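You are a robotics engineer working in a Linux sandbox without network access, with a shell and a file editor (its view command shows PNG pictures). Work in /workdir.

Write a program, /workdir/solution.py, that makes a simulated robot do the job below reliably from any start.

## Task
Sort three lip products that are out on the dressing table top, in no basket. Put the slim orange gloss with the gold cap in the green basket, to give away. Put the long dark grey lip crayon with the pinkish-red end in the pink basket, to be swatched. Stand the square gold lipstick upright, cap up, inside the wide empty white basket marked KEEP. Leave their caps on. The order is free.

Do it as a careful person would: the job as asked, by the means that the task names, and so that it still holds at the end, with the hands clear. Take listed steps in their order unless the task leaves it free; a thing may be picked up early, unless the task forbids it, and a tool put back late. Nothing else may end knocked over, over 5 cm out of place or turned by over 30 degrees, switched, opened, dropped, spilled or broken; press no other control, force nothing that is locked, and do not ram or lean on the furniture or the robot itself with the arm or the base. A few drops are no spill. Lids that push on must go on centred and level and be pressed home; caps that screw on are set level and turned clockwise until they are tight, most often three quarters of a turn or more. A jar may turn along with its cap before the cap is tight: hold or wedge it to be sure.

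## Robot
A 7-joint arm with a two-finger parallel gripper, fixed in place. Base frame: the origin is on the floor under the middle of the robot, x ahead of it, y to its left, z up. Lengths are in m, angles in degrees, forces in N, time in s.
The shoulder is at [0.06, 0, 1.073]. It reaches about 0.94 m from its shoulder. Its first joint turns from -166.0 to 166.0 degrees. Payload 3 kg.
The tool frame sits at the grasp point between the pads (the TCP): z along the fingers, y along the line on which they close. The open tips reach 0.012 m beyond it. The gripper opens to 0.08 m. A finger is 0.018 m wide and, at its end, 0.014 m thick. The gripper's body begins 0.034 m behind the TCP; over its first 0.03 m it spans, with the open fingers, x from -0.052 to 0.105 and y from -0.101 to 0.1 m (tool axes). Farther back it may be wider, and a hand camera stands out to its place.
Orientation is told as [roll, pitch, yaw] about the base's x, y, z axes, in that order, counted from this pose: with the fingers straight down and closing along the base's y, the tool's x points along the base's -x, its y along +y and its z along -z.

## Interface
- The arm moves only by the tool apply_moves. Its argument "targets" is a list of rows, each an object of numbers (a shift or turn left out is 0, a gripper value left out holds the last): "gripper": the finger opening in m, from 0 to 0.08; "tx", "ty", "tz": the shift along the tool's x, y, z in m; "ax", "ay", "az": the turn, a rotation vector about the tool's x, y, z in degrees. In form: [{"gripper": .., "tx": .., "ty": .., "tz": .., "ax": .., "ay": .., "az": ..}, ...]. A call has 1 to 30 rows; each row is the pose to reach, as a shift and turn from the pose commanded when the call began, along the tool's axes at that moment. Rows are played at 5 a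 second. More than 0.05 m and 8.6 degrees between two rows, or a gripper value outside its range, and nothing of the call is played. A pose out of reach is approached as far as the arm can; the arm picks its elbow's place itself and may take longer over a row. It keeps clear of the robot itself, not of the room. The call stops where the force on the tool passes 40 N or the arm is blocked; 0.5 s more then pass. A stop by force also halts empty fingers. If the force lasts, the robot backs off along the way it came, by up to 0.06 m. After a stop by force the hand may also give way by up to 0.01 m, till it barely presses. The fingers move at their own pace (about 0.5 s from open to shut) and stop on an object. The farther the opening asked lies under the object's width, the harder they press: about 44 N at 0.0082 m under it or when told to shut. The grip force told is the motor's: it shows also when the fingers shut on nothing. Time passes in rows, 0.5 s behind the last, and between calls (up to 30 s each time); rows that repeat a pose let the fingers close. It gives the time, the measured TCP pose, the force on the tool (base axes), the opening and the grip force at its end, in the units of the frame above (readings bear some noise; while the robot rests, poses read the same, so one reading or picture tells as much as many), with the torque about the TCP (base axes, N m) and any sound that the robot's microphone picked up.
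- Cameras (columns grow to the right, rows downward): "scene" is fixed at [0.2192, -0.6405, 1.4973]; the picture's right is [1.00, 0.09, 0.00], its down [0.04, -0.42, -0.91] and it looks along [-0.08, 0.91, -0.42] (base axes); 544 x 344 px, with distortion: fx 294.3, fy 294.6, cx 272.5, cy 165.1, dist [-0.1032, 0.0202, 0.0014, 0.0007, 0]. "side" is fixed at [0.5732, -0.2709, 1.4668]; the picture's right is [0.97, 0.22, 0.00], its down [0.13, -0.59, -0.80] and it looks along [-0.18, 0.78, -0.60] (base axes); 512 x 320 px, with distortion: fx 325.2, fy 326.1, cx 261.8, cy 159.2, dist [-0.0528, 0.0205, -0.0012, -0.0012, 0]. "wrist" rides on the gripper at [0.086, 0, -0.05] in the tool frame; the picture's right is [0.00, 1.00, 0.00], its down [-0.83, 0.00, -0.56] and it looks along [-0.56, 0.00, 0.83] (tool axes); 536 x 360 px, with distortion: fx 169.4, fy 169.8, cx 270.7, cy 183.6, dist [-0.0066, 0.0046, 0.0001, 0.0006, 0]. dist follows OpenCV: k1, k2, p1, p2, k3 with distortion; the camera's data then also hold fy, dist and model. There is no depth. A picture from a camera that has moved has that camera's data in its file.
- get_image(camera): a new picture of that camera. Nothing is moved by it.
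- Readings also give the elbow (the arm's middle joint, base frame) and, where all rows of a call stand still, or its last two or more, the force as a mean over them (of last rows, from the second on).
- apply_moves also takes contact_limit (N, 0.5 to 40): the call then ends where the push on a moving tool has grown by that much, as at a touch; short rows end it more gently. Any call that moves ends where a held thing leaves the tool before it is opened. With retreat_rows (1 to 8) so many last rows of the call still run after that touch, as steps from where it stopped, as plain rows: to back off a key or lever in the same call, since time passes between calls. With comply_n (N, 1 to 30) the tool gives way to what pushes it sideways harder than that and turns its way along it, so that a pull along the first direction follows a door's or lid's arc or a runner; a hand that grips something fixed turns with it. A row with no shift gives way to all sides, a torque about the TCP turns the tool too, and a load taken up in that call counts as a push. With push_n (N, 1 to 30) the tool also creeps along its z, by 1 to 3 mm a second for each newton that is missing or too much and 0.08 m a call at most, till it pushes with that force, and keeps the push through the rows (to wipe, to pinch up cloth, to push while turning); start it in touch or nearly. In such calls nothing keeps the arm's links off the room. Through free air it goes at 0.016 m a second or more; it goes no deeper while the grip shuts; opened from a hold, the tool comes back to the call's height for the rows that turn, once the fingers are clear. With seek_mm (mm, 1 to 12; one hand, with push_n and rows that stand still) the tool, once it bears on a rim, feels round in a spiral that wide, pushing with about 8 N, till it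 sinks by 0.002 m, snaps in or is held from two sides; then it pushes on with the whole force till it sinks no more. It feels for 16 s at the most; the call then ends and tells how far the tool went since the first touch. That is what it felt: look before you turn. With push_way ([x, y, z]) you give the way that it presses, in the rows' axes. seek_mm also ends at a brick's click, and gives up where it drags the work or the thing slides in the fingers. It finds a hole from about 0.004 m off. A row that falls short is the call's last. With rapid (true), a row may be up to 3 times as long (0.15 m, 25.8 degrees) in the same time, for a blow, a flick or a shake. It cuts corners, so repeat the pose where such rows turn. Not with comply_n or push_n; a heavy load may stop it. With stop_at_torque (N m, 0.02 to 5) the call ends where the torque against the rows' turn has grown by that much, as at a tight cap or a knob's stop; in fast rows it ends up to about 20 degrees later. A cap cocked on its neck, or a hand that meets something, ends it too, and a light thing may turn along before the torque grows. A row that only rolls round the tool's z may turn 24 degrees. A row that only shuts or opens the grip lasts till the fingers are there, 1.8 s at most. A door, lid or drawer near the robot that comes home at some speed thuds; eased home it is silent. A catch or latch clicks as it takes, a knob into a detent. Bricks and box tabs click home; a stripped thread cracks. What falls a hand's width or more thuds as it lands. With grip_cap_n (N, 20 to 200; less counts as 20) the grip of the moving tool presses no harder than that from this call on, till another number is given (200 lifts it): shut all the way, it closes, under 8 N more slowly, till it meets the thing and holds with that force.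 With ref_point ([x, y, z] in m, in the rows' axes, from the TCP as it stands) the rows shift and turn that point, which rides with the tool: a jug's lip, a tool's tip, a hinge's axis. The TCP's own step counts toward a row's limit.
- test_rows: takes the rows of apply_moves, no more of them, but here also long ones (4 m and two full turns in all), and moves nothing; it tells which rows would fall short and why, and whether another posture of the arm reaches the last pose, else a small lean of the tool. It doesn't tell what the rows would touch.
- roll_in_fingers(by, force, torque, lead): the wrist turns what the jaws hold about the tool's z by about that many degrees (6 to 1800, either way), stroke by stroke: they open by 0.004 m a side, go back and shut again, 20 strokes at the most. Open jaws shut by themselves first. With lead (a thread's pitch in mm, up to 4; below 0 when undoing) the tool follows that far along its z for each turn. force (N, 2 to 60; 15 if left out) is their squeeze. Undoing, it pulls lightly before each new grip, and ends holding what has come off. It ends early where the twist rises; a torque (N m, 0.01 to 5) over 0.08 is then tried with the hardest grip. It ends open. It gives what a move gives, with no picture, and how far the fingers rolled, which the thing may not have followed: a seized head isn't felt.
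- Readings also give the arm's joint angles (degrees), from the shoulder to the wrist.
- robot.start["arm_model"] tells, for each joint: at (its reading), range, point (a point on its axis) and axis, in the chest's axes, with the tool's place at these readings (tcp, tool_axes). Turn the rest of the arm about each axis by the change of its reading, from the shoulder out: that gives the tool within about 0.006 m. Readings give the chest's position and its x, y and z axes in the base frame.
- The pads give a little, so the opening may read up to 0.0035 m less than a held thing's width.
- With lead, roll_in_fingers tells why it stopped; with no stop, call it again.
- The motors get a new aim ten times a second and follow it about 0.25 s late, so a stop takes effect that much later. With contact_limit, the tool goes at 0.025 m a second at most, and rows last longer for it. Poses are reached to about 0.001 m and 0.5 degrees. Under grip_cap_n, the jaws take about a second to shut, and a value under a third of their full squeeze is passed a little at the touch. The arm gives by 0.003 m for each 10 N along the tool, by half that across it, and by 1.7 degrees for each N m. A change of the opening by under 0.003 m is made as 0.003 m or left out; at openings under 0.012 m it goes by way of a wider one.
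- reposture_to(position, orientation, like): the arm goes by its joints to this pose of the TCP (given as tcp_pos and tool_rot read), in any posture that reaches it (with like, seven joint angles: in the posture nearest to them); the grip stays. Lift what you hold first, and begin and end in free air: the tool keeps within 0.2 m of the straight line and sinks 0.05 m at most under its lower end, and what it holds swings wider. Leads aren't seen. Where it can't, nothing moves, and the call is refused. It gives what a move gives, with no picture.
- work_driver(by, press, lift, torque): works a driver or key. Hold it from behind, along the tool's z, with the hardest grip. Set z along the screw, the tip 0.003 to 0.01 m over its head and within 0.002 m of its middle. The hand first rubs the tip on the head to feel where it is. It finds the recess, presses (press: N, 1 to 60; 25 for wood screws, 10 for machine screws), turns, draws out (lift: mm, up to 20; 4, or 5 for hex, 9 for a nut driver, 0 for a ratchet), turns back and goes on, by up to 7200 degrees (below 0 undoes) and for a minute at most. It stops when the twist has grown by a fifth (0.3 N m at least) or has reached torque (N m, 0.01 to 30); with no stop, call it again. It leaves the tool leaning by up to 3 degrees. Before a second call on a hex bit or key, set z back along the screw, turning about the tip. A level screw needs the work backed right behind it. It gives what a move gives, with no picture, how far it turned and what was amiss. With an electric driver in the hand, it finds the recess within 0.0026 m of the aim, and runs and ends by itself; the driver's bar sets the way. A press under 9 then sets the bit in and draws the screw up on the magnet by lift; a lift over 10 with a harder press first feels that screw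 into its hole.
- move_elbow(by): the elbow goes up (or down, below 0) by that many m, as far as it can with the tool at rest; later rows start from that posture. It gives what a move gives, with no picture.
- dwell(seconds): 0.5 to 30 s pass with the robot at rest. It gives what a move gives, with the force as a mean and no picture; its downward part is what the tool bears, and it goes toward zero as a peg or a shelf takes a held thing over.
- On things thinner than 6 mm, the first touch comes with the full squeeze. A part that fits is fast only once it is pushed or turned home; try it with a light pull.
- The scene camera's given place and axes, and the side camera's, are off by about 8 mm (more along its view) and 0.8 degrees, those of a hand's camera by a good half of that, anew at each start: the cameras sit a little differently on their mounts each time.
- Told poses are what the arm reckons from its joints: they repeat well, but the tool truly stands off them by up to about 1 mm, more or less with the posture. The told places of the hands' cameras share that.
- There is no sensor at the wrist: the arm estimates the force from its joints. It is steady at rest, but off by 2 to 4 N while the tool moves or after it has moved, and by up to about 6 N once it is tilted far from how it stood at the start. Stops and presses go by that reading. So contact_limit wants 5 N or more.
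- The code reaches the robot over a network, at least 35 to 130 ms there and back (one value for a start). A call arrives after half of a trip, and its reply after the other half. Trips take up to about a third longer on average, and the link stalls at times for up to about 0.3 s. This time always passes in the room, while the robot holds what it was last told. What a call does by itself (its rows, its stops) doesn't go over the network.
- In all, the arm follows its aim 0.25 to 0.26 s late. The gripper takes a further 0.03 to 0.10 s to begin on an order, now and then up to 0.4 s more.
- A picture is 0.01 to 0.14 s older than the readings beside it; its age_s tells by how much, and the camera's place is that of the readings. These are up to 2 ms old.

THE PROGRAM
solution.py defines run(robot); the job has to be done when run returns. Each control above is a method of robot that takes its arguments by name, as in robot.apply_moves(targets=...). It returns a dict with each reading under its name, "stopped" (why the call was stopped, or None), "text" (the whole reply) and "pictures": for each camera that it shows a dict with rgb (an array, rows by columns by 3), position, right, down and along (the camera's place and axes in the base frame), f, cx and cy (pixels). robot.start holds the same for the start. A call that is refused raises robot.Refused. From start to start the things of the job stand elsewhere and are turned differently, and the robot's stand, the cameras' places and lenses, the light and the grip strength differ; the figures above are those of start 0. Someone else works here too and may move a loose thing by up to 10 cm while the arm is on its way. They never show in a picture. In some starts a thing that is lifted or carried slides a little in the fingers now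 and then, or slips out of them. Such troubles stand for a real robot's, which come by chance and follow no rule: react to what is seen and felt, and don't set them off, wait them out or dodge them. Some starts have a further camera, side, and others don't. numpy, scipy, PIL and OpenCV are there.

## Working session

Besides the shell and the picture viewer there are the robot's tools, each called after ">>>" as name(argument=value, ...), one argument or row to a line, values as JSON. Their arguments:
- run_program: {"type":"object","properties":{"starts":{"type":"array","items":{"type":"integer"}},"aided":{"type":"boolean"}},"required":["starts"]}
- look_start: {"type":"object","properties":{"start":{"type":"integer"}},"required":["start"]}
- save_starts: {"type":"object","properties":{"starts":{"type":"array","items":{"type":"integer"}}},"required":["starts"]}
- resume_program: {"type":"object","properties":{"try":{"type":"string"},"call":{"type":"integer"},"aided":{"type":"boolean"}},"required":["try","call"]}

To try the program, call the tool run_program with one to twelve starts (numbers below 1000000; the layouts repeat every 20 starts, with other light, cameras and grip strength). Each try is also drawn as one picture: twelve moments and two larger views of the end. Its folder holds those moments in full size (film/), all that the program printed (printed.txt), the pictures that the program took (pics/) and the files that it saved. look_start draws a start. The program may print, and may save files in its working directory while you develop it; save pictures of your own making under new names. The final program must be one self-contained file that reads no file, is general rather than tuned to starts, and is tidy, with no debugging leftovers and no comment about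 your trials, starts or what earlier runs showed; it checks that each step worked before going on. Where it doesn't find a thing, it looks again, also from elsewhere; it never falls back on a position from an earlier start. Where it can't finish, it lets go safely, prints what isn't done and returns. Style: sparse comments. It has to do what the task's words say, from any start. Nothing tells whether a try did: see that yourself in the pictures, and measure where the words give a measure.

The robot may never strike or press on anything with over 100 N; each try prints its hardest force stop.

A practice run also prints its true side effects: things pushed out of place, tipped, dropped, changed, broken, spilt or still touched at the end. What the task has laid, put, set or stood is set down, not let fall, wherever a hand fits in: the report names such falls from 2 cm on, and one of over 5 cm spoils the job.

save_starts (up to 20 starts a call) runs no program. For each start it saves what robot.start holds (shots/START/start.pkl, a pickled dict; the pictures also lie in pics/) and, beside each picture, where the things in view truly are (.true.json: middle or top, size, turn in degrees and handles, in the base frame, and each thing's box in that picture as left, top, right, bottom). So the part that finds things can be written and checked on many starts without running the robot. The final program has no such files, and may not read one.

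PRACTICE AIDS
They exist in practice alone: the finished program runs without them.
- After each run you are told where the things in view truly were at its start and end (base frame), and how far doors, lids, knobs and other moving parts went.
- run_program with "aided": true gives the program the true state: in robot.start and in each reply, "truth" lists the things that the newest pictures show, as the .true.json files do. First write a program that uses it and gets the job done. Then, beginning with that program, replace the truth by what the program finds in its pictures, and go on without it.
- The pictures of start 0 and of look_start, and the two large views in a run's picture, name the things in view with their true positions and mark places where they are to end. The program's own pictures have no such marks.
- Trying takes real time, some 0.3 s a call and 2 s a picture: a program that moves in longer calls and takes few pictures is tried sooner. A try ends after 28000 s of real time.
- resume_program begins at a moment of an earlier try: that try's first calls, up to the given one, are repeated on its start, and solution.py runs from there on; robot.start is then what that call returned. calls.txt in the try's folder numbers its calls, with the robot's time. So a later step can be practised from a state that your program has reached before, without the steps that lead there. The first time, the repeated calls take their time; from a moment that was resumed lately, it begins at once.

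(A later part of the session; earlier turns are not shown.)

View /workdir/runs/009_start40/film.png

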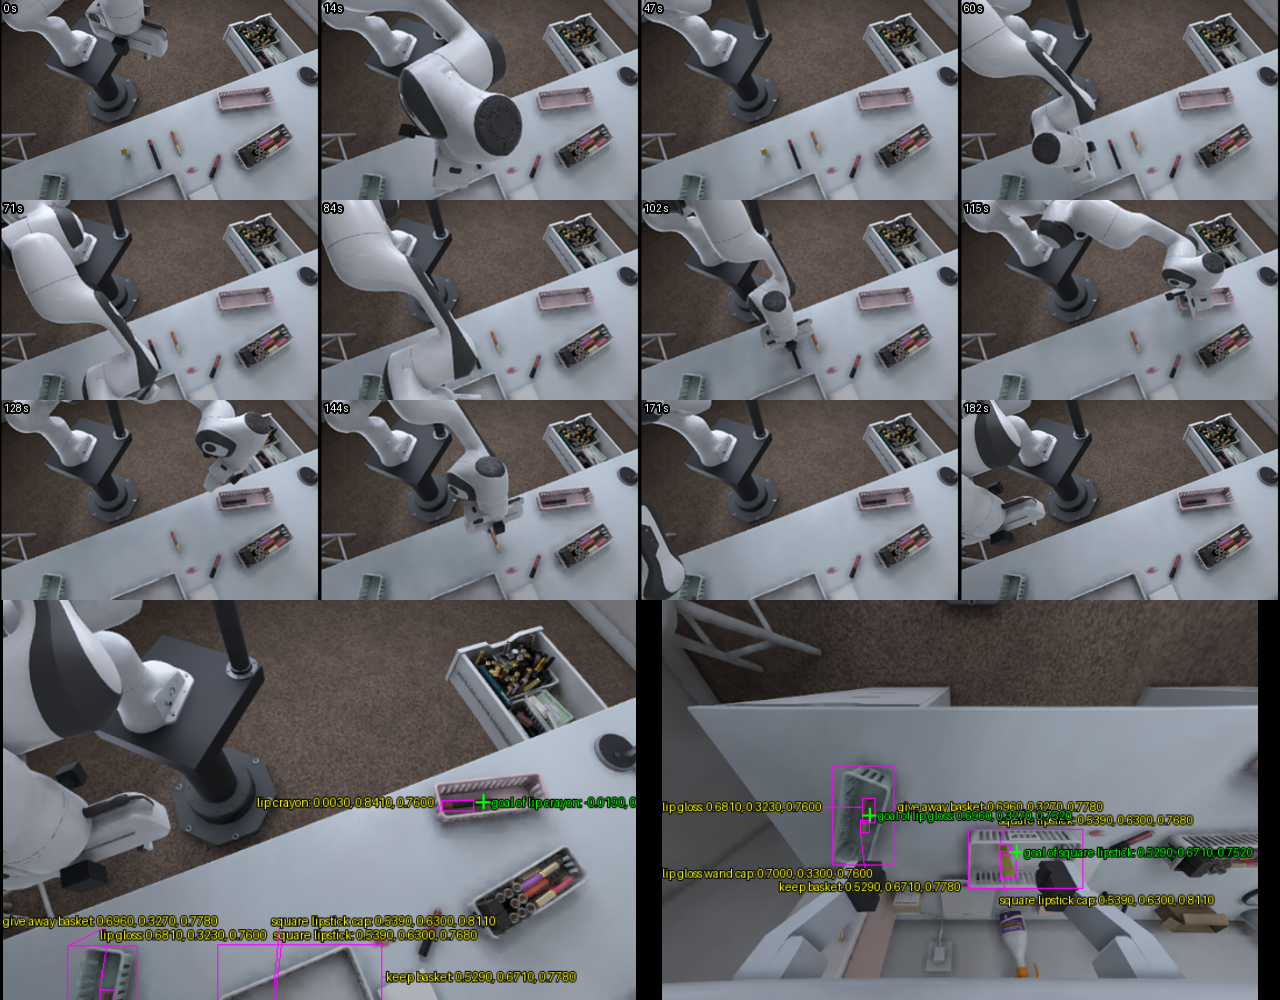

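>>> run_program(
  starts=[41,42,43,44,45,46,47,48,49,50,54,58],
  aided=true,
)

```text
start 41: the program ran to its end; ended at 207 s after 108 calls; force stops 0; side effects: none; picture: runs/010_start41/film.png
truly, at the start (base frame, m): lip gloss middle [0.294, 0.689, 0.757], turned -47.0 degrees; give away basket top [0.635, 0.413, 0.752], turned -141.0 degrees; lip crayon middle [0.381, 0.636, 0.757], turned -45.0 degrees; to swatch basket top [0.167, 0.774, 0.752], turned -147.0 degrees; square lipstick middle [0.424, 0.538, 0.765], turned -45.0 degrees; keep basket top [0.564, 0.706, 0.752], turned -45.0 degrees; square lipstick cap middle [0.424, 0.538, 0.809], turned -45.0 degrees; to swatch basket middle [0.167, 0.774, 0.778], turned -147.0 degrees; lip gloss wand cap middle [0.309, 0.703, 0.757], turned -47.0 degrees; lip crayon cap middle [0.408, 0.663, 0.757], turned -45.0 degrees
truly, at the end (base frame, m): lip gloss middle [0.634, 0.414, 0.76], turned -50.0 degrees; give away basket top [0.635, 0.414, 0.752], turned -141.0 degrees; lip crayon middle [0.164, 0.771, 0.76], turned -57.0 degrees; to swatch basket top [0.167, 0.774, 0.752], turned -147.0 degrees; square lipstick middle [0.532, 0.669, 0.768], turned -120.0 degrees; keep basket top [0.565, 0.706, 0.752], turned -45.0 degrees; give away basket middle [0.635, 0.414, 0.778], turned -141.0 degrees; lip gloss wand cap middle [0.65, 0.427, 0.76], turned -50.0 degrees; square lipstick cap middle [0.532, 0.669, 0.811], turned -120.0 degrees
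truly, parts that move: lipstick carton flap turns from 0 (shut) to 170 (open) degrees: -0 at the start, -0 to -0 on the way, -0 at the end; lipstick carton flap turns from 0 (shut) to 170 (open) degrees: -0 at the start, -0 to -0 on the way, -0 at the end; parcel scale tare button slides from 0 (shut) to 2 (open) mm: -0 at the start, -0 to -0 on the way, -0 at the end; cooler door turns from 0 (shut) to 115 (open) degrees: 0 at the start, 0 to 0 on the way, 0 at the end; right unit top drawer slides from 0 (shut) to 400 (open) mm: 0 at the start, 0 to 0 on the way, 0 at the end; lipstick carton flap turns from 0 (shut) to 170 (open) degrees: -0 at the start, -0 to -0 on the way, -0 at the end; right unit second drawer slides from 0 (shut) to 400 (open) mm: 0 at the start, 0 to 0 on the way, 0 at the end
The square gold lipstick: stopped in row 3: the held thing left the tool; the commanded pose is now the measured one.  cpu 37

start 42: the program ran to its end; ended at 182 s after 92 calls; force stops 0; side effects: none; picture: runs/010_start42/film.png
truly, at the start (base frame, m): lip gloss middle [0.365, 0.618, 0.757], turned -47.0 degrees; give away basket top [0.645, 0.246, 0.752], turned 138.0 degrees; lip crayon middle [0.452, 0.565, 0.757], turned -45.0 degrees; to swatch basket top [0.168, 0.759, 0.752], turned -31.0 degrees; square lipstick middle [0.495, 0.467, 0.765], turned -45.0 degrees; keep basket top [0.635, 0.635, 0.752], turned -45.0 degrees
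truly, at the end (base frame, m): lip gloss middle [0.638, 0.251, 0.76], turned 47.0 degrees; give away basket top [0.645, 0.246, 0.752], turned 138.0 degrees; lip crayon middle [0.168, 0.756, 0.76], turned 59.0 degrees; to swatch basket top [0.167, 0.757, 0.752], turned -31.0 degrees; keep basket top [0.635, 0.635, 0.752], turned -45.0 degrees; lip gloss wand cap middle [0.623, 0.265, 0.76], turned 47.0 degrees; give away basket middle [0.645, 0.246, 0.778], turned 138.0 degrees; square lipstick cap middle [0.601, 0.61, 0.811], turned -84.0 degrees
truly, parts that move: lipstick carton flap turns from 0 (shut) to 170 (open) degrees: -0 at the start, -0 to -0 on the way, -0 at the end; lipstick carton flap turns from 0 (shut) to 170 (open) degrees: -0 at the start, -0 to -0 on the way, -0 at the end; parcel scale tare button slides from 0 (shut) to 2 (open) mm: -0 at the start, -0 to -0 on the way, -0 at the end; cooler door turns from 0 (shut) to 115 (open) degrees: 0 at the start, 0 to 0 on the way, 0 at the end; right unit top drawer slides from 0 (shut) to 400 (open) mm: 0 at the start, 0 to 0 on the way, 0 at the end; make-up remover spray trigger turns from 0 (shut) to 20 (open) degrees: -0 at the start, -0 to -0 on the way, -0 at the end; lipstick carton flap turns from 0 (shut) to 170 (open) degrees: -0 at the start, -0 to -0 on the way, -0 at the end; lipstick twist barrel turns from 0 (shut) to 360 (open) degrees: -0 at the start, -0 to -0 on the way, -0 at the end
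no setbacks  cpu 41

start 43: the program ran to its end; ended at 213 s after 109 calls; force stops 1, the hardest at 40 N; side effects: none; picture: runs/010_start43/film.png
truly, at the start (base frame, m): lip gloss middle [0.259, 0.653, 0.757], turned -47.0 degrees; give away basket top [0.74, 0.371, 0.752], turned -49.0 degrees; lip crayon middle [0.346, 0.6, 0.757], turned -45.0 degrees; to swatch basket top [0.092, 0.774, 0.752], turned 2.0 degrees; square lipstick middle [0.389, 0.502, 0.765], turned -45.0 degrees; keep basket top [0.529, 0.67, 0.752], turned -45.0 degrees; square lipstick cap middle [0.389, 0.502, 0.809], turned -45.0 degrees; lip crayon cap middle [0.373, 0.628, 0.757], turned -45.0 degrees
truly, at the end (base frame, m): lip gloss middle [0.722, 0.39, 0.76], turned -140.0 degrees; give away basket top [0.742, 0.367, 0.752], turned -49.0 degrees; lip crayon middle [0.068, 0.77, 0.76], turned 92.0 degrees; to swatch basket top [0.092, 0.772, 0.752], turned 2.0 degrees; square lipstick middle [0.513, 0.655, 0.768], turned -105.0 degrees; keep basket top [0.529, 0.671, 0.752], turned -45.0 degrees; square lipstick cap middle [0.513, 0.655, 0.811], turned -105.0 degrees; give away basket middle [0.742, 0.367, 0.778], turned -49.0 degrees; keep basket middle [0.529, 0.671, 0.778], turned -45.0 degrees; lip gloss wand cap middle [0.735, 0.374, 0.76], turned -140.0 degrees
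truly, parts that move: cooler door turns from 0 (shut) to 115 (open) degrees: 0 at the start, 0 to 0 on the way, 0 at the end; right unit top drawer slides from 0 (shut) to 400 (open) mm: 0 at the start, 0 to 0 on the way, 0 at the end; parcel scale tare button slides from 0 (shut) to 2 (open) mm: -0 at the start, -0 to -0 on the way, -0 at the end; lipstick carton flap turns from 0 (shut) to 170 (open) degrees: -0 at the start, -0 to -0 on the way, -0 at the end; lipstick carton flap turns from 0 (shut) to 170 (open) degrees: -0 at the start, -0 to -0 on the way, -0 at the end; lipstick twist barrel turns from 0 (shut) to 360 (open) degrees: -0 at the start, -0 to -0 on the way, -0 at the end; lipstick twist barrel turns from 0 (shut) to 360 (open) degrees: -0 at the start, -0 to -0 on the way, -0 at the end; lipstick carton flap turns from 0 (shut) to 170 (open) degrees: -0 at the start, -0 to -0 on the way, -0 at the end
The dark grey lip crayon: stopped in row 4: the held thing left the tool; the commanded pose is now the measured one.  cpu 41

start 44: the program ran to its end; ended at 168 s after 92 calls; force stops 0; side effects: none; picture: runs/010_start44/film.png
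truly, at the start (base frame, m): lip gloss middle [0.295, 0.618, 0.757], turned -47.0 degrees; give away basket top [0.722, 0.353, 0.752], turned 49.0 degrees; lip crayon middle [0.381, 0.565, 0.757], turned -45.0 degrees; to swatch basket top [0.034, 0.734, 0.752], turned 132.0 degrees; square lipstick middle [0.424, 0.467, 0.765], turned -45.0 degrees; keep basket top [0.564, 0.635, 0.752], turned -45.0 degrees; square lipstick cap middle [0.424, 0.467, 0.809], turned -45.0 degrees; give away basket middle [0.722, 0.353, 0.778], turned 49.0 degrees; lip crayon cap middle [0.408, 0.592, 0.757], turned -45.0 degrees; keep basket middle [0.564, 0.635, 0.778], turned -45.0 degrees; lip gloss wand cap middle [0.31, 0.632, 0.757], turned -47.0 degrees
truly, at the end (base frame, m): lip gloss middle [0.714, 0.344, 0.76], turned -40.0 degrees; give away basket top [0.722, 0.353, 0.752], turned 49.0 degrees; lip crayon middle [0.037, 0.729, 0.76], turned 43.0 degrees; to swatch basket top [0.033, 0.734, 0.752], turned 132.0 degrees; square lipstick middle [0.548, 0.618, 0.768], turned -104.0 degrees; keep basket top [0.565, 0.635, 0.752], turned -45.0 degrees; square lipstick cap middle [0.548, 0.618, 0.811], turned -104.0 degrees; give away basket middle [0.722, 0.353, 0.778], turned 49.0 degrees; keep basket middle [0.565, 0.635, 0.778], turned -45.0 degrees; lip gloss wand cap middle [0.727, 0.36, 0.76], turned -40.0 degrees
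truly, parts that move: cooler door turns from 0 (shut) to 115 (open) degrees: 0 at the start, 0 to 0 on the way, 0 at the end; right unit top drawer slides from 0 (shut) to 400 (open) mm: 0 at the start, 0 to 0 on the way, 0 at the end; parcel scale tare button slides from 0 (shut) to 2 (open) mm: -0 at the start, -0 to -0 on the way, -0 at the end; lipstick carton flap turns from 0 (shut) to 170 (open) degrees: -0 at the start, -0 to -0 on the way, -0 at the end; lipstick carton flap turns from 0 (shut) to 170 (open) degrees: -0 at the start, -0 to -0 on the way, -0 at the end; lipstick carton flap turns from 0 (shut) to 170 (open) degrees: -0 at the start, -0 to -0 on the way, -0 at the end; lipstick twist barrel turns from 0 (shut) to 360 (open) degrees: -0 at the start, -0 to -0 on the way, -0 at the end; lipstick twist barrel turns from 0 (shut) to 360 (open) degrees: -0 at the start, -0 to -0 on the way, -0 at the end
no setbacks  cpu 33

start 45: the program ran to its end; ended at 171 s after 92 calls; force stops 1, the hardest at 40 N; side effects: none; picture: runs/010_start45/film.png
truly, at the start (base frame, m): lip gloss middle [0.259, 0.653, 0.757], turned -47.0 degrees; give away basket top [0.639, 0.326, 0.752], turned -178.0 degrees; lip crayon middle [0.346, 0.6, 0.757], turned -45.0 degrees; to swatch basket top [0.077, 0.742, 0.752], turned 130.0 degrees; square lipstick middle [0.389, 0.502, 0.765], turned -45.0 degrees; keep basket top [0.529, 0.67, 0.752], turned -45.0 degrees; give away basket middle [0.639, 0.326, 0.778], turned -178.0 degrees; square lipstick cap middle [0.389, 0.502, 0.809], turned -45.0 degrees
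truly, at the end (base frame, m): lip gloss middle [0.644, 0.325, 0.76], turned -88.0 degrees; give away basket top [0.639, 0.325, 0.752], turned -178.0 degrees; lip crayon middle [0.078, 0.737, 0.76], turned 40.0 degrees; to swatch basket top [0.076, 0.741, 0.752], turned 130.0 degrees; square lipstick middle [0.514, 0.657, 0.768], turned -50.0 degrees; keep basket top [0.529, 0.671, 0.752], turned -45.0 degrees; give away basket middle [0.639, 0.325, 0.778], turned -178.0 degrees; square lipstick cap middle [0.514, 0.657, 0.811], turned -50.0 degrees; lip gloss wand cap middle [0.665, 0.326, 0.76], turned -88.0 degrees; keep basket middle [0.529, 0.671, 0.778], turned -45.0 degrees
truly, parts that move: cooler door turns from 0 (shut) to 115 (open) degrees: 0 at the start, 0 to 0 on the way, 0 at the end; right unit top drawer slides from 0 (shut) to 400 (open) mm: 0 at the start, 0 to 0 on the way, 0 at the end; parcel scale tare button slides from 0 (shut) to 2 (open) mm: -0 at the start, -0 to -0 on the way, -0 at the end; lipstick carton flap turns from 0 (shut) to 170 (open) degrees: -0 at the start, -0 to -0 on the way, -0 at the end; lipstick carton flap turns from 0 (shut) to 170 (open) degrees: -0 at the start, -0 to -0 on the way, -0 at the end; lipstick twist barrel turns from 0 (shut) to 360 (open) degrees: -0 at the start, -0 to -0 on the way, -0 at the end; lipstick carton flap turns from 0 (shut) to 170 (open) degrees: -0 at the start, -0 to -0 on the way, -0 at the end; lipstick twist barrel turns from 0 (shut) to 360 (open) degrees: -0 at the start, -0 to -0 on the way, -0 at the end
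no setbacks  cpu 38

start 46: the program ran to its end; ended at 176 s after 92 calls; force stops 0; side effects: none; picture: runs/010_start46/film.png
truly, at the start (base frame, m): lip gloss middle [0.259, 0.583, 0.757], turned -47.0 degrees; give away basket top [0.661, 0.268, 0.752], turned 18.0 degrees; lip crayon middle [0.346, 0.529, 0.757], turned -45.0 degrees; to swatch basket top [0.093, 0.677, 0.752], turned 119.0 degrees; square lipstick middle [0.389, 0.431, 0.765], turned -45.0 degrees; keep basket top [0.529, 0.6, 0.752], turned -45.0 degrees; give away basket middle [0.661, 0.268, 0.778], turned 18.0 degrees; square lipstick cap middle [0.389, 0.431, 0.809], turned -45.0 degrees
truly, at the end (base frame, m): lip gloss middle [0.648, 0.263, 0.76], turned -72.0 degrees; give away basket top [0.661, 0.268, 0.752], turned 18.0 degrees; lip crayon middle [0.092, 0.673, 0.76], turned 30.0 degrees; to swatch basket top [0.092, 0.677, 0.752], turned 119.0 degrees; square lipstick middle [0.526, 0.6, 0.768], turned -43.0 degrees; keep basket top [0.529, 0.6, 0.752], turned -45.0 degrees; square lipstick cap middle [0.526, 0.6, 0.811], turned -43.0 degrees; give away basket middle [0.661, 0.268, 0.778], turned 18.0 degrees; keep basket middle [0.529, 0.6, 0.778], turned -45.0 degrees; lip gloss wand cap middle [0.667, 0.269, 0.76], turned -72.0 degrees
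truly, parts that move: cooler door turns from 0 (shut) to 115 (open) degrees: 0 at the start, 0 to 0 on the way, 0 at the end; right unit top drawer slides from 0 (shut) to 400 (open) mm: 0 at the start, 0 to 0 on the way, 0 at the end; parcel scale tare button slides from 0 (shut) to 2 (open) mm: -0 at the start, -0 to -0 on the way, -0 at the end; lipstick carton flap turns from 0 (shut) to 170 (open) degrees: -0 at the start, -0 to -0 on the way, -0 at the end; lipstick carton flap turns from 0 (shut) to 170 (open) degrees: -0 at the start, -0 to -0 on the way, -0 at the end; lipstick twist barrel turns from 0 (shut) to 360 (open) degrees: -0 at the start, -0 to -0 on the way, -0 at the end; lipstick twist barrel turns from 0 (shut) to 360 (open) degrees: -0 at the start, -0 to -0 on the way, -0 at the end; lipstick twist barrel turns from 0 (shut) to 360 (open) degrees: -0 at the start, -0 to -0 on the way, -0 at the end
no setbacks  cpu 40

start 47: the program ran to its end; ended at 273 s after 135 calls; force stops 0; side effects: none; picture: runs/010_start47/film.png
truly, at the start (base frame, m): lip gloss middle [0.259, 0.583, 0.757], turned -47.0 degrees; lip crayon middle [0.345, 0.53, 0.757], turned -45.0 degrees; to swatch basket top [0.059, 0.727, 0.752], turned 25.0 degrees; square lipstick middle [0.389, 0.431, 0.765], turned -45.0 degrees; keep basket top [0.529, 0.6, 0.752], turned -45.0 degrees; to swatch basket middle [0.059, 0.727, 0.778], turned 25.0 degrees; lip gloss wand cap middle [0.274, 0.596, 0.757], turned -47.0 degrees; square lipstick cap middle [0.389, 0.431, 0.809], turned -45.0 degrees; lip crayon cap middle [0.373, 0.557, 0.757], turned -45.0 degrees
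truly, at the end (base frame, m): lip gloss middle [0.616, 0.263, 0.76], turned 98.0 degrees; give away basket top [0.625, 0.265, 0.752], turned 8.0 degrees; lip crayon middle [0.062, 0.728, 0.76], turned 115.0 degrees; to swatch basket top [0.059, 0.727, 0.752], turned 25.0 degrees; square lipstick middle [0.529, 0.602, 0.768], turned -43.0 degrees; keep basket top [0.534, 0.604, 0.752], turned -44.0 degrees; give away basket middle [0.625, 0.265, 0.778], turned 8.0 degrees; square lipstick cap middle [0.529, 0.602, 0.811], turned -43.0 degrees; lip gloss wand cap middle [0.636, 0.266, 0.76], turned 98.0 degrees; keep basket middle [0.534, 0.604, 0.778], turned -44.0 degrees
truly, parts that move: lipstick carton flap turns from 0 (shut) to 170 (open) degrees: -0 at the start, -0 to -0 on the way, -0 at the end; lipstick carton flap turns from 0 (shut) to 170 (open) degrees: -0 at the start, -0 to -0 on the way, -0 at the end; parcel scale tare button slides from 0 (shut) to 2 (open) mm: -0 at the start, -0 to -0 on the way, -0 at the end; cooler door turns from 0 (shut) to 115 (open) degrees: 0 at the start, 0 to 0 on the way, 0 at the end; right unit top drawer slides from 0 (shut) to 400 (open) mm: 0 at the start, 0 to 0 on the way, 0 at the end; make-up remover spray trigger turns from 0 (shut) to 20 (open) degrees: -0 at the start, -0 to -0 on the way, -0 at the end; lipstick carton flap turns from 0 (shut) to 170 (open) degrees: -0 at the start, -0 to -0 on the way, -0 at the end; lipstick twist barrel turns from 0 (shut) to 360 (open) degrees: -0 at the start, -0 to -0 on the way, -0 at the end
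The orange gloss: the hand met something on its way down.
The orange gloss: stopped in row 8: the held thing left the tool; the commanded pose is now the measured one.  cpu 59

start 48: the program ran to its end; ended at 179 s after 92 calls; force stops 0; side effects: none; picture: runs/010_start48/film.png
truly, at the start (base frame, m): lip gloss middle [0.33, 0.653, 0.757], turned -47.0 degrees; give away basket top [0.643, 0.333, 0.752], turned -39.0 degrees; lip crayon middle [0.416, 0.6, 0.757], turned -45.0 degrees; to swatch basket top [0.131, 0.829, 0.752], turned 112.0 degrees; square lipstick middle [0.46, 0.502, 0.765], turned -45.0 degrees; keep basket top [0.6, 0.67, 0.752], turned -45.0 degrees; square lipstick cap middle [0.46, 0.502, 0.809], turned -45.0 degrees; lip gloss wand cap middle [0.345, 0.667, 0.757], turned -47.0 degrees
truly, at the end (base frame, m): lip gloss middle [0.642, 0.333, 0.76], turned 51.0 degrees; give away basket top [0.643, 0.333, 0.752], turned -40.0 degrees; lip crayon middle [0.148, 0.786, 0.76], turned 22.0 degrees; to swatch basket top [0.131, 0.829, 0.752], turned 112.0 degrees; square lipstick middle [0.569, 0.635, 0.768], turned -122.0 degrees; keep basket top [0.6, 0.671, 0.752], turned -45.0 degrees; lip gloss wand cap middle [0.626, 0.346, 0.76], turned 51.0 degrees; give away basket middle [0.643, 0.333, 0.778], turned -40.0 degrees; square lipstick cap middle [0.569, 0.635, 0.811], turned -122.0 degrees
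truly, parts that move: lipstick carton flap turns from 0 (shut) to 170 (open) degrees: -0 at the start, -0 to -0 on the way, -0 at the end; lipstick carton flap turns from 0 (shut) to 170 (open) degrees: -0 at the start, -0 to -0 on the way, -0 at the end; lipstick carton flap turns from 0 (shut) to 170 (open) degrees: -0 at the start, -0 to -0 on the way, -0 at the end; parcel scale tare button slides from 0 (shut) to 2 (open) mm: -0 at the start, -0 to -0 on the way, -0 at the end; cooler door turns from 0 (shut) to 115 (open) degrees: 0 at the start, 0 to 0 on the way, 0 at the end; right unit top drawer slides from 0 (shut) to 400 (open) mm: 0 at the start, 0 to 0 on the way, 0 at the end; lipstick twist barrel turns from 0 (shut) to 360 (open) degrees: -0 at the start, -0 to -0 on the way, -0 at the end; lipstick twist barrel turns from 0 (shut) to 360 (open) degrees: -0 at the start, -0 to -0 on the way, -0 at the end
no setbacks  cpu 38

start 49: the program ran to its end; ended at 297 s after 155 calls; force stops 1, the hardest at 40 N; side effects: swatch basket was pushed out of place; picture: runs/010_start49/film.png
truly, at the start (base frame, m): lip gloss middle [0.365, 0.618, 0.757], turned -47.0 degrees; give away basket top [0.747, 0.22, 0.752], turned 65.0 degrees; lip crayon middle [0.451, 0.565, 0.757], turned -45.0 degrees; to swatch basket top [0.149, 0.767, 0.752], turned -1.0 degrees; square lipstick middle [0.495, 0.467, 0.765], turned -45.0 degrees; keep basket top [0.674, 0.523, 0.752], turned 113.0 degrees; square lipstick cap middle [0.495, 0.467, 0.809], turned -45.0 degrees; lip gloss wand cap middle [0.38, 0.632, 0.757], turned -47.0 degrees; lip crayon cap middle [0.479, 0.593, 0.757], turned -45.0 degrees
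truly, at the end (base frame, m): lip gloss middle [0.748, 0.225, 0.76], turned -25.0 degrees; give away basket top [0.747, 0.221, 0.752], turned 65.0 degrees; lip crayon middle [0.065, 0.795, 0.757], turned 112.0 degrees; to swatch basket top [0.117, 0.869, 0.752], turned 13.0 degrees; square lipstick middle [0.669, 0.483, 0.768], turned -82.0 degrees; keep basket top [0.674, 0.523, 0.752], turned 113.0 degrees; square lipstick cap middle [0.669, 0.483, 0.811], turned -82.0 degrees; keep basket middle [0.674, 0.523, 0.778], turned 113.0 degrees
truly, parts that move: lipstick carton flap turns from 0 (shut) to 170 (open) degrees: -0 at the start, -0 to -0 on the way, -0 at the end; lipstick carton flap turns from 0 (shut) to 170 (open) degrees: -0 at the start, -0 to -0 on the way, -0 at the end; parcel scale tare button slides from 0 (shut) to 2 (open) mm: -0 at the start, -0 to -0 on the way, -0 at the end; cooler door turns from 0 (shut) to 115 (open) degrees: 0 at the start, 0 to 0 on the way, 0 at the end; lipstick carton flap turns from 0 (shut) to 170 (open) degrees: -0 at the start, -0 to -0 on the way, -0 at the end; lipstick bullet slides from 0 (shut) to 16 (open) mm: -0 at the start, -0 to -0 on the way, -0 at the end; lipstick twist barrel turns from 0 (shut) to 360 (open) degrees: -0 at the start, -0 to -0 on the way, -0 at the end; lipstick twist barrel turns from 0 (shut) to 360 (open) degrees: -0 at the start, -0 to -0 on the way, -0 at the end
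The square gold lipstick: stopped in row 3: the held thing left the tool; the commanded pose is now the measured one.
The dark grey lip crayon: stopped in row 4: the held thing left the tool; the commanded pose is now the measured one.
The dark grey lip crayon: stopped in row 4: the held thing left the tool; the commanded pose is now the measured one.
The dark grey lip crayon: stopped in row 3: the held thing left the tool; the commanded pose is now the measured one.  cpu 58

start 50: the program ran to its end; ended at 220 s after 126 calls; force stops 0; side effects: none; picture: runs/010_start50/film.png
truly, at the start (base frame, m): lip gloss middle [0.295, 0.689, 0.757], turned -47.0 degrees; give away basket top [0.721, 0.403, 0.752], turned -113.0 degrees; lip crayon middle [0.381, 0.636, 0.757], turned -45.0 degrees; to swatch basket top [0.071, 0.841, 0.752], turned 10.0 degrees; square lipstick middle [0.424, 0.537, 0.765], turned -45.0 degrees; keep basket top [0.564, 0.706, 0.752], turned -45.0 degrees; square lipstick cap middle [0.424, 0.537, 0.809], turned -45.0 degrees; give away basket middle [0.721, 0.403, 0.778], turned -113.0 degrees
truly, at the end (base frame, m): lip gloss middle [0.713, 0.39, 0.76], turned -22.0 degrees; give away basket top [0.72, 0.404, 0.752], turned -114.0 degrees; lip crayon middle [0.027, 0.838, 0.76], turned -74.0 degrees; to swatch basket top [0.073, 0.841, 0.752], turned 11.0 degrees; square lipstick middle [0.559, 0.651, 0.768], turned -146.0 degrees; keep basket top [0.565, 0.706, 0.752], turned -45.0 degrees; square lipstick cap middle [0.559, 0.651, 0.811], turned -146.0 degrees; give away basket middle [0.72, 0.404, 0.778], turned -114.0 degrees; lip gloss wand cap middle [0.721, 0.409, 0.76], turned -22.0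 degrees
truly, parts that move: cooler door turns from 0 (shut) to 115 (open) degrees: 0 at the start, 0 to 0 on the way, 0 at the end; right unit top drawer slides from 0 (shut) to 400 (open) mm: 0 at the start, 0 to 0 on the way, 0 at the end; parcel scale tare button slides from 0 (shut) to 2 (open) mm: -0 at the start, -0 to -0 on the way, -0 at the end; lipstick carton flap turns from 0 (shut) to 170 (open) degrees: -0 at the start, -0 to -0 on the way, -0 at the end; lipstick carton flap turns from 0 (shut) to 170 (open) degrees: -0 at the start, -0 to -0 on the way, -0 at the end; lipstick carton flap turns from 0 (shut) to 170 (open) degrees: -0 at the start, -0 to -0 on the way, -0 at the end; lipstick twist barrel turns from 0 (shut) to 360 (open) degrees: -0 at the start, -0 to -0 on the way, -0 at the end; right unit second drawer slides from 0 (shut) to 400 (open) mm: 0 at the start, 0 to 0 on the way, 0 at the end
The square gold lipstick: stopped in row 3: the held thing left the tool; the commanded pose is now the measured one.
The orange gloss: stopped in row 4: the held thing left the tool; the commanded pose is now the measured one.  cpu 39

start 54: the program ran to its end; ended at 185 s after 93 calls; force stops 0; side effects: none; picture: runs/010_start54/film.png
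truly, at the start (base frame, m): lip gloss middle [0.224, 0.618, 0.757], turned -47.0 degrees; give away basket top [0.713, 0.344, 0.752], turned 58.0 degrees; lip crayon middle [0.31, 0.565, 0.757], turned -45.0 degrees; to swatch basket top [-0.021, 0.823, 0.752], turned -171.0 degrees; square lipstick middle [0.354, 0.467, 0.765], turned -45.0 degrees; keep basket top [0.494, 0.635, 0.752], turned -45.0 degrees; square lipstick cap middle [0.354, 0.467, 0.809], turned -45.0 degrees
truly, at the end (base frame, m): lip gloss middle [0.696, 0.32, 0.76], turned -32.0 degrees; give away basket top [0.712, 0.344, 0.752], turned 58.0 degrees; lip crayon middle [-0.029, 0.834, 0.76], turned -80.0 degrees; to swatch basket top [-0.021, 0.823, 0.752], turned -171.0 degrees; square lipstick middle [0.493, 0.633, 0.768], turned -45.0 degrees; keep basket top [0.494, 0.635, 0.752], turned -45.0 degrees; square lipstick cap middle [0.493, 0.633, 0.811], turned -45.0 degrees; keep basket middle [0.494, 0.635, 0.778], turned -45.0 degrees; give away basket middle [0.712, 0.344, 0.778], turned 58.0 degrees; lip gloss wand cap middle [0.707, 0.337, 0.76], turned -32.0 degrees
truly, parts that move: cooler door turns from 0 (shut) to 115 (open) degrees: 0 at the start, 0 to 0 on the way, 0 at the end; right unit top drawer slides from 0 (shut) to 400 (open) mm: 0 at the start, 0 to 0 on the way, 0 at the end; parcel scale tare button slides from 0 (shut) to 2 (open) mm: -0 at the start, -0 to -0 on the way, -0 at the end; lipstick carton flap turns from 0 (shut) to 170 (open) degrees: -0 at the start, -0 to -0 on the way, -0 at the end; lipstick carton flap turns from 0 (shut) to 170 (open) degrees: -0 at the start, -0 to -0 on the way, -0 at the end; lipstick carton flap turns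 from 0 (shut) to 170 (open) degrees: -0 at the start, -0 to -0 on the way, -0 at the end; lipstick twist barrel turns from 0 (shut) to 360 (open) degrees: -0 at the start, -0 to -0 on the way, -0 at the end; lipstick twist barrel turns from 0 (shut) to 360 (open) degrees: -0 at the start, -0 to -0 on the way, -0 at the end
no setbacks  cpu 33

start 58: the program ran to its end; ended at 204 s after 109 calls; force stops 0; side effects: none; picture: runs/010_start58/film.png
truly, at the start (base frame, m): lip gloss middle [0.33, 0.583, 0.757], turned -47.0 degrees; give away basket top [0.802, 0.333, 0.752], turned -103.0 degrees; lip crayon middle [0.416, 0.53, 0.757], turned -45.0 degrees; to swatch basket top [0.237, 0.607, 0.752], turned -136.0 degrees; square lipstick middle [0.459, 0.432, 0.765], turned -45.0 degrees; keep basket top [0.599, 0.6, 0.752], turned -45.0 degrees; to swatch basket middle [0.237, 0.607, 0.778], turned -136.0 degrees; square lipstick cap middle [0.459, 0.432, 0.809], turned -45.0 degrees; lip gloss wand cap middle [0.345, 0.596, 0.757], turned -47.0 degrees; lip crayon cap middle [0.444, 0.557, 0.757], turned -45.0 degrees
truly, at the end (base frame, m): lip gloss middle [0.791, 0.287, 0.76], turned -13.0 degrees; give away basket top [0.803, 0.334, 0.752], turned -103.0 degrees; lip crayon middle [0.233, 0.602, 0.76], turned -46.0 degrees; to swatch basket top [0.237, 0.607, 0.752], turned -136.0 degrees; square lipstick middle [0.586, 0.582, 0.768], turned -80.0 degrees; keep basket top [0.6, 0.601, 0.752], turned -45.0 degrees; square lipstick cap middle [0.586, 0.582, 0.811], turned -80.0 degrees; to swatch basket middle [0.237, 0.607, 0.778], turned -136.0 degrees; keep basket middle [0.6, 0.601, 0.778], turned -45.0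 degrees; lip crayon cap middle [0.261, 0.63, 0.76], turned -46.0 degrees
truly, parts that move: lipstick carton flap turns from 0 (shut) to 170 (open) degrees: -0 at the start, -0 to -0 on the way, -0 at the end; lipstick carton flap turns from 0 (shut) to 170 (open) degrees: -0 at the start, -0 to -0 on the way, -0 at the end; parcel scale tare button slides from 0 (shut) to 2 (open) mm: -0 at the start, -0 to -0 on the way, -0 at the end; cooler door turns from 0 (shut) to 115 (open) degrees: 0 at the start, 0 to 0 on the way, 0 at the end; right unit top drawer slides from 0 (shut) to 400 (open) mm: 0 at the start, 0 to 0 on the way, 0 at the end; lipstick carton flap turns from 0 (shut) to 170 (open) degrees: -0 at the start, -0 to -0 on the way, -0 at the end; right unit second drawer slides from 0 (shut) to 400 (open) mm: 0 at the start, 0 to 0 on the way, 0 at the end
The orange gloss: stopped in row 5: the held thing left the tool; the commanded pose is now the measured one.  cpu 42
```

```bash
cd /workdir; cat > dev/tr.sh <<'EOF'
#!/bin/sh
# tr.sh run pattern before after
sed -e 's/stopped in row/ROW/; s/the force on the tool changed.*/TOUCH/; s/the held thing left.*/LEFT/; s/square gold //; s/dark grey lip //; s/orange //' runs/$1/trace.txt | grep -v '^    \(lipstick\|crayon\|gloss\) ' | grep -B$3 -A$4 "$2" | cut -c1-130
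EOF
chmod +x dev/tr.sh; for s in 41 43 50 58; do echo "== $s"; dev/tr.sh 010_start$s 'LEFT\|limit' 3 9; done; echo == 45; dev/tr.sh 010_start45 'limit' 6 5
```

```text
== 41
26 apply 9 5 t=62.6 [0.4235, 0.5383, 0.8111] [0.1, -18.0, 95.1] F [2.2, 0.1, 2.5] w 0.052  
27 apply 1  t=64.9 [0.4238, 0.5381, 0.8112] [-0.2, -17.9, 95.1] F [1.3, 0.2, 0.6] w 0.0252  
>> deliver lipstick
28 apply 3  t=66.2 [0.4227, 0.538, 0.8863] [-0.4, -18.1, 95.4] F [1.7, -0.5, 0.3] w 0.0062 ROW 3: LEFT
The lipstick: ROW 3: LEFT
>> recover
29 apply 1  t=67.5 [0.4231, 0.5382, 0.8864] [-0.4, -18.1, 95.4] F [2.1, -0.2, 0.0] w 0.0801  
>> relocate lipstick 
30 apply 4  t=68.9 [0.4232, 0.5375, 0.9109] [0.0, -0.1, 100.8] F [2.0, -0.5, 0.6] w 0.0801  
  TRUE square lipstick [0.419, 0.536, 0.765] -78.0 0
32 picture 7
33 apply 11  t=73.0 [0.4228, 0.5376, 0.9099] [-0.1, -0.2, 26.1] F [1.1, 0.9, 0.3] w 0.0801  
35 picture 8
>> take lipstick
== 43
    level 0.7493
51 apply 1  t=103.4 [0.3153, 0.5702, 0.7632] [0.4, -8.9, 45.3] F [-0.6, 0.2, 1.0] w 0.0134  
>> deliver crayon
52 apply 4  t=104.9 [0.3158, 0.5702, 0.8682] [0.0, -8.9, 45.3] F [-1.9, -0.3, 0.1] w 0.0 ROW 4: LEFT
The crayon: ROW 4: LEFT
>> recover
53 apply 1  t=106.1 [0.3161, 0.5703, 0.8685] [0.0, -8.9, 45.3] F [-1.7, -0.4, 0.1] w 0.0799  
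>> relocate crayon 
54 apply 3  t=107.4 [0.3489, 0.6034, 0.9092] [0.0, -0.1, 34.6] F [-0.4, 0.7, -0.5] w 0.0799  
  TRUE lip crayon [0.338, 0.587, 0.757] -43.0 90
56 picture 11
57 apply 11  t=111.3 [0.349, 0.6038, 0.9088] [0.1, -0.2, 109.3] F [-0.6, -0.4, 0.0] w 0.0799  
59 picture 12
>> take crayon
--
63 picture 13
64 apply 1  t=126.1 [0.3088, 0.5565, 0.8735] [-0.1, -8.7, 46.7] F [-0.4, -0.5, 1.2] w 0.035  
65 apply 4 8 t=130.4 [0.3099, 0.5566, 0.7812] [0.0, -9.0, 46.7] F [-1.4, 0.5, 0.8] w 0.035  
66 apply 12 5 t=133.1 [0.3095, 0.5564, 0.763] [0.0, -9.0, 47.2] F [-1.0, 0.1, 0.5] w 0.035 ROW 11: the force on the tool passed it
    level 0.7492
67 apply 1  t=134.4 [0.3097, 0.5563, 0.7631] [0.0, -9.0, 47.2] F [-1.2, 0.5, 0.4] w 0.0134  
>> deliver crayon
68 apply 4  t=135.9 [0.3097, 0.5556, 0.8684] [0.0, -9.0, 47.2] F [-0.7, 0.1, 0.6] w 0.0134  
69 apply 21  t=140.7 [0.1063, 0.7733, 0.8908] [-0.2, 3.3, -178.6] F [-0.5, 0.7, 0.3] w 0.0134  
  TRUE lip crayon [0.067, 0.772, 0.875] 90.0 102
71 picture 14
    held 0.42 0.61 [0.0009 0.0002 6.244 ]
    confirm pink 0.81 [0.0006 0.0843]
== 50
26 apply 9 5 t=59.4 [0.4241, 0.5382, 0.811] [0.2, -17.9, 95.5] F [0.0, 1.1, 1.4] w 0.052  
27 apply 1  t=60.4 [0.4241, 0.5381, 0.811] [0.3, -18.2, 95.5] F [-1.0, 0.9, 0.8] w 0.025  
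>> deliver lipstick
28 apply 3  t=61.5 [0.4236, 0.5383, 0.8865] [0.3, -18.2, 95.5] F [0.3, -0.4, 0.9] w 0.0 ROW 3: LEFT
The lipstick: ROW 3: LEFT
>> recover
29 apply 1  t=62.8 [0.4237, 0.5383, 0.8863] [0.3, -18.2, 95.5] F [-0.1, -0.7, 0.8] w 0.08  
>> relocate lipstick 
30 apply 4  t=64.2 [0.4236, 0.5381, 0.9101] [0.1, -0.1, 101.0] F [-0.6, 1.0, 0.4] w 0.08  
  TRUE square lipstick [0.42, 0.538, 0.765] -96.0 0
32 picture 7
33 apply 11  t=68.1 [0.4234, 0.5385, 0.9097] [-0.2, -0.3, 25.7] F [-0.7, -0.4, 0.0] w 0.08  
35 picture 8
>> take lipstick
--
    level 0.7496
92 apply 1  t=165.4 [0.2787, 0.6751, 0.7645] [0.4, -17.9, 42.5] F [-2.2, 0.4, 1.5] w 0.014  
>> deliver gloss
93 apply 4  t=166.6 [0.2786, 0.6741, 0.8468] [0.5, -18.0, 42.5] F [-0.6, 0.7, 0.7] w 0.0 ROW 4: LEFT
The gloss: ROW 4: LEFT
>> recover
94 apply 1  t=167.3 [0.2782, 0.6738, 0.8747] [0.3, -17.8, 42.5] F [-0.2, 0.3, 1.1] w 0.0  
95 apply 1  t=168.4 [0.2784, 0.674, 0.8751] [0.4, -17.8, 42.5] F [-0.3, -0.4, 1.6] w 0.08  
>> relocate gloss 
96 apply 3  t=169.6 [0.3044, 0.698, 0.9096] [0.0, 0.0, 40.6] F [-0.4, -0.5, -0.4] w 0.08  
  TRUE lip gloss [0.296, 0.692, 0.757] -48.0 90
98 picture 18
99 apply 11  t=173.4 [0.3042, 0.6978, 0.9098] [0.1, 0.2, 115.9] F [-1.1, -0.7, 0.5] w 0.08  
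101 picture 19
== 58
75 apply 1  t=145.6 [0.3139, 0.566, 0.7686] [11.2, -8.9, 40.8] F [-0.9, -1.1, 1.8] w 0.0139  
>> deliver gloss
76 apply 4  t=147.1 [0.328, 0.55, 0.8736] [11.1, -8.8, 40.9] F [-1.5, -3.4, 0.9] w 0.0139  
77 apply 19  t=148.8 [0.444, 0.4733, 0.8775] [8.5, -5.9, 50.2] F [-0.6, -1.8, -0.1] w 0.0 ROW 5: LEFT
The gloss: ROW 5: LEFT
>> recover
78 apply 1  t=150.0 [0.4438, 0.4734, 0.8775] [8.5, -5.9, 50.1] F [-0.7, -1.7, -0.1] w 0.0799  
>> relocate gloss 
79 apply 6  t=151.8 [0.4643, 0.5014, 0.9102] [-0.2, -0.2, 21.2] F [-0.3, -2.5, 1.0] w 0.0799  
  TRUE lip gloss [0.396, 0.432, 0.757] 77.0 90
81 picture 15
82 apply 11  t=155.9 [0.4647, 0.5013, 0.9105] [0.1, 0.2, 96.3] F [-0.2, -1.3, 0.1] w 0.0799  
84 picture 16
>> take gloss
== 45
>> take crayon
44 apply 1  t=83.1 [0.4807, 0.6093, 0.9109] [0.0, 0.1, 100.4] F [-0.9, -1.6, -0.9] w 0.0363  
45 apply 10  t=85.8 [0.3154, 0.5707, 0.8761] [0.3, -8.8, 44.1] F [0.3, -1.0, 1.1] w 0.0363  
47 picture 10
48 apply 1  t=89.6 [0.3161, 0.5697, 0.8757] [-0.2, -9.3, 44.9] F [-0.5, -0.6, 0.9] w 0.0363  
49 apply 4 8 t=93.9 [0.3149, 0.5694, 0.7822] [0.1, -8.9, 44.9] F [0.5, -0.5, 0.4] w 0.0363  
50 apply 12 5 t=96.6 [0.3159, 0.5702, 0.764] [0.1, -8.9, 44.9] F [-2.7, -2.9, 5.0] w 0.0363 ROW 11: the force on the tool passed i
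    level 0.7502
51 apply 1  t=97.5 [0.3159, 0.5703, 0.764] [0.1, -8.9, 44.9] F [-0.6, -0.2, 0.8] w 0.0133  
>> deliver crayon
52 apply 4  t=99.0 [0.3164, 0.5696, 0.869] [0.0, -8.8, 44.9] F [-0.7, -1.4, -1.2] w 0.0133  
53 apply 14  t=102.4 [0.1057, 0.7091, 0.891] [-0.1, 3.2, 130.1] F [-0.1, -1.5, 0.5] w 0.0133  
```

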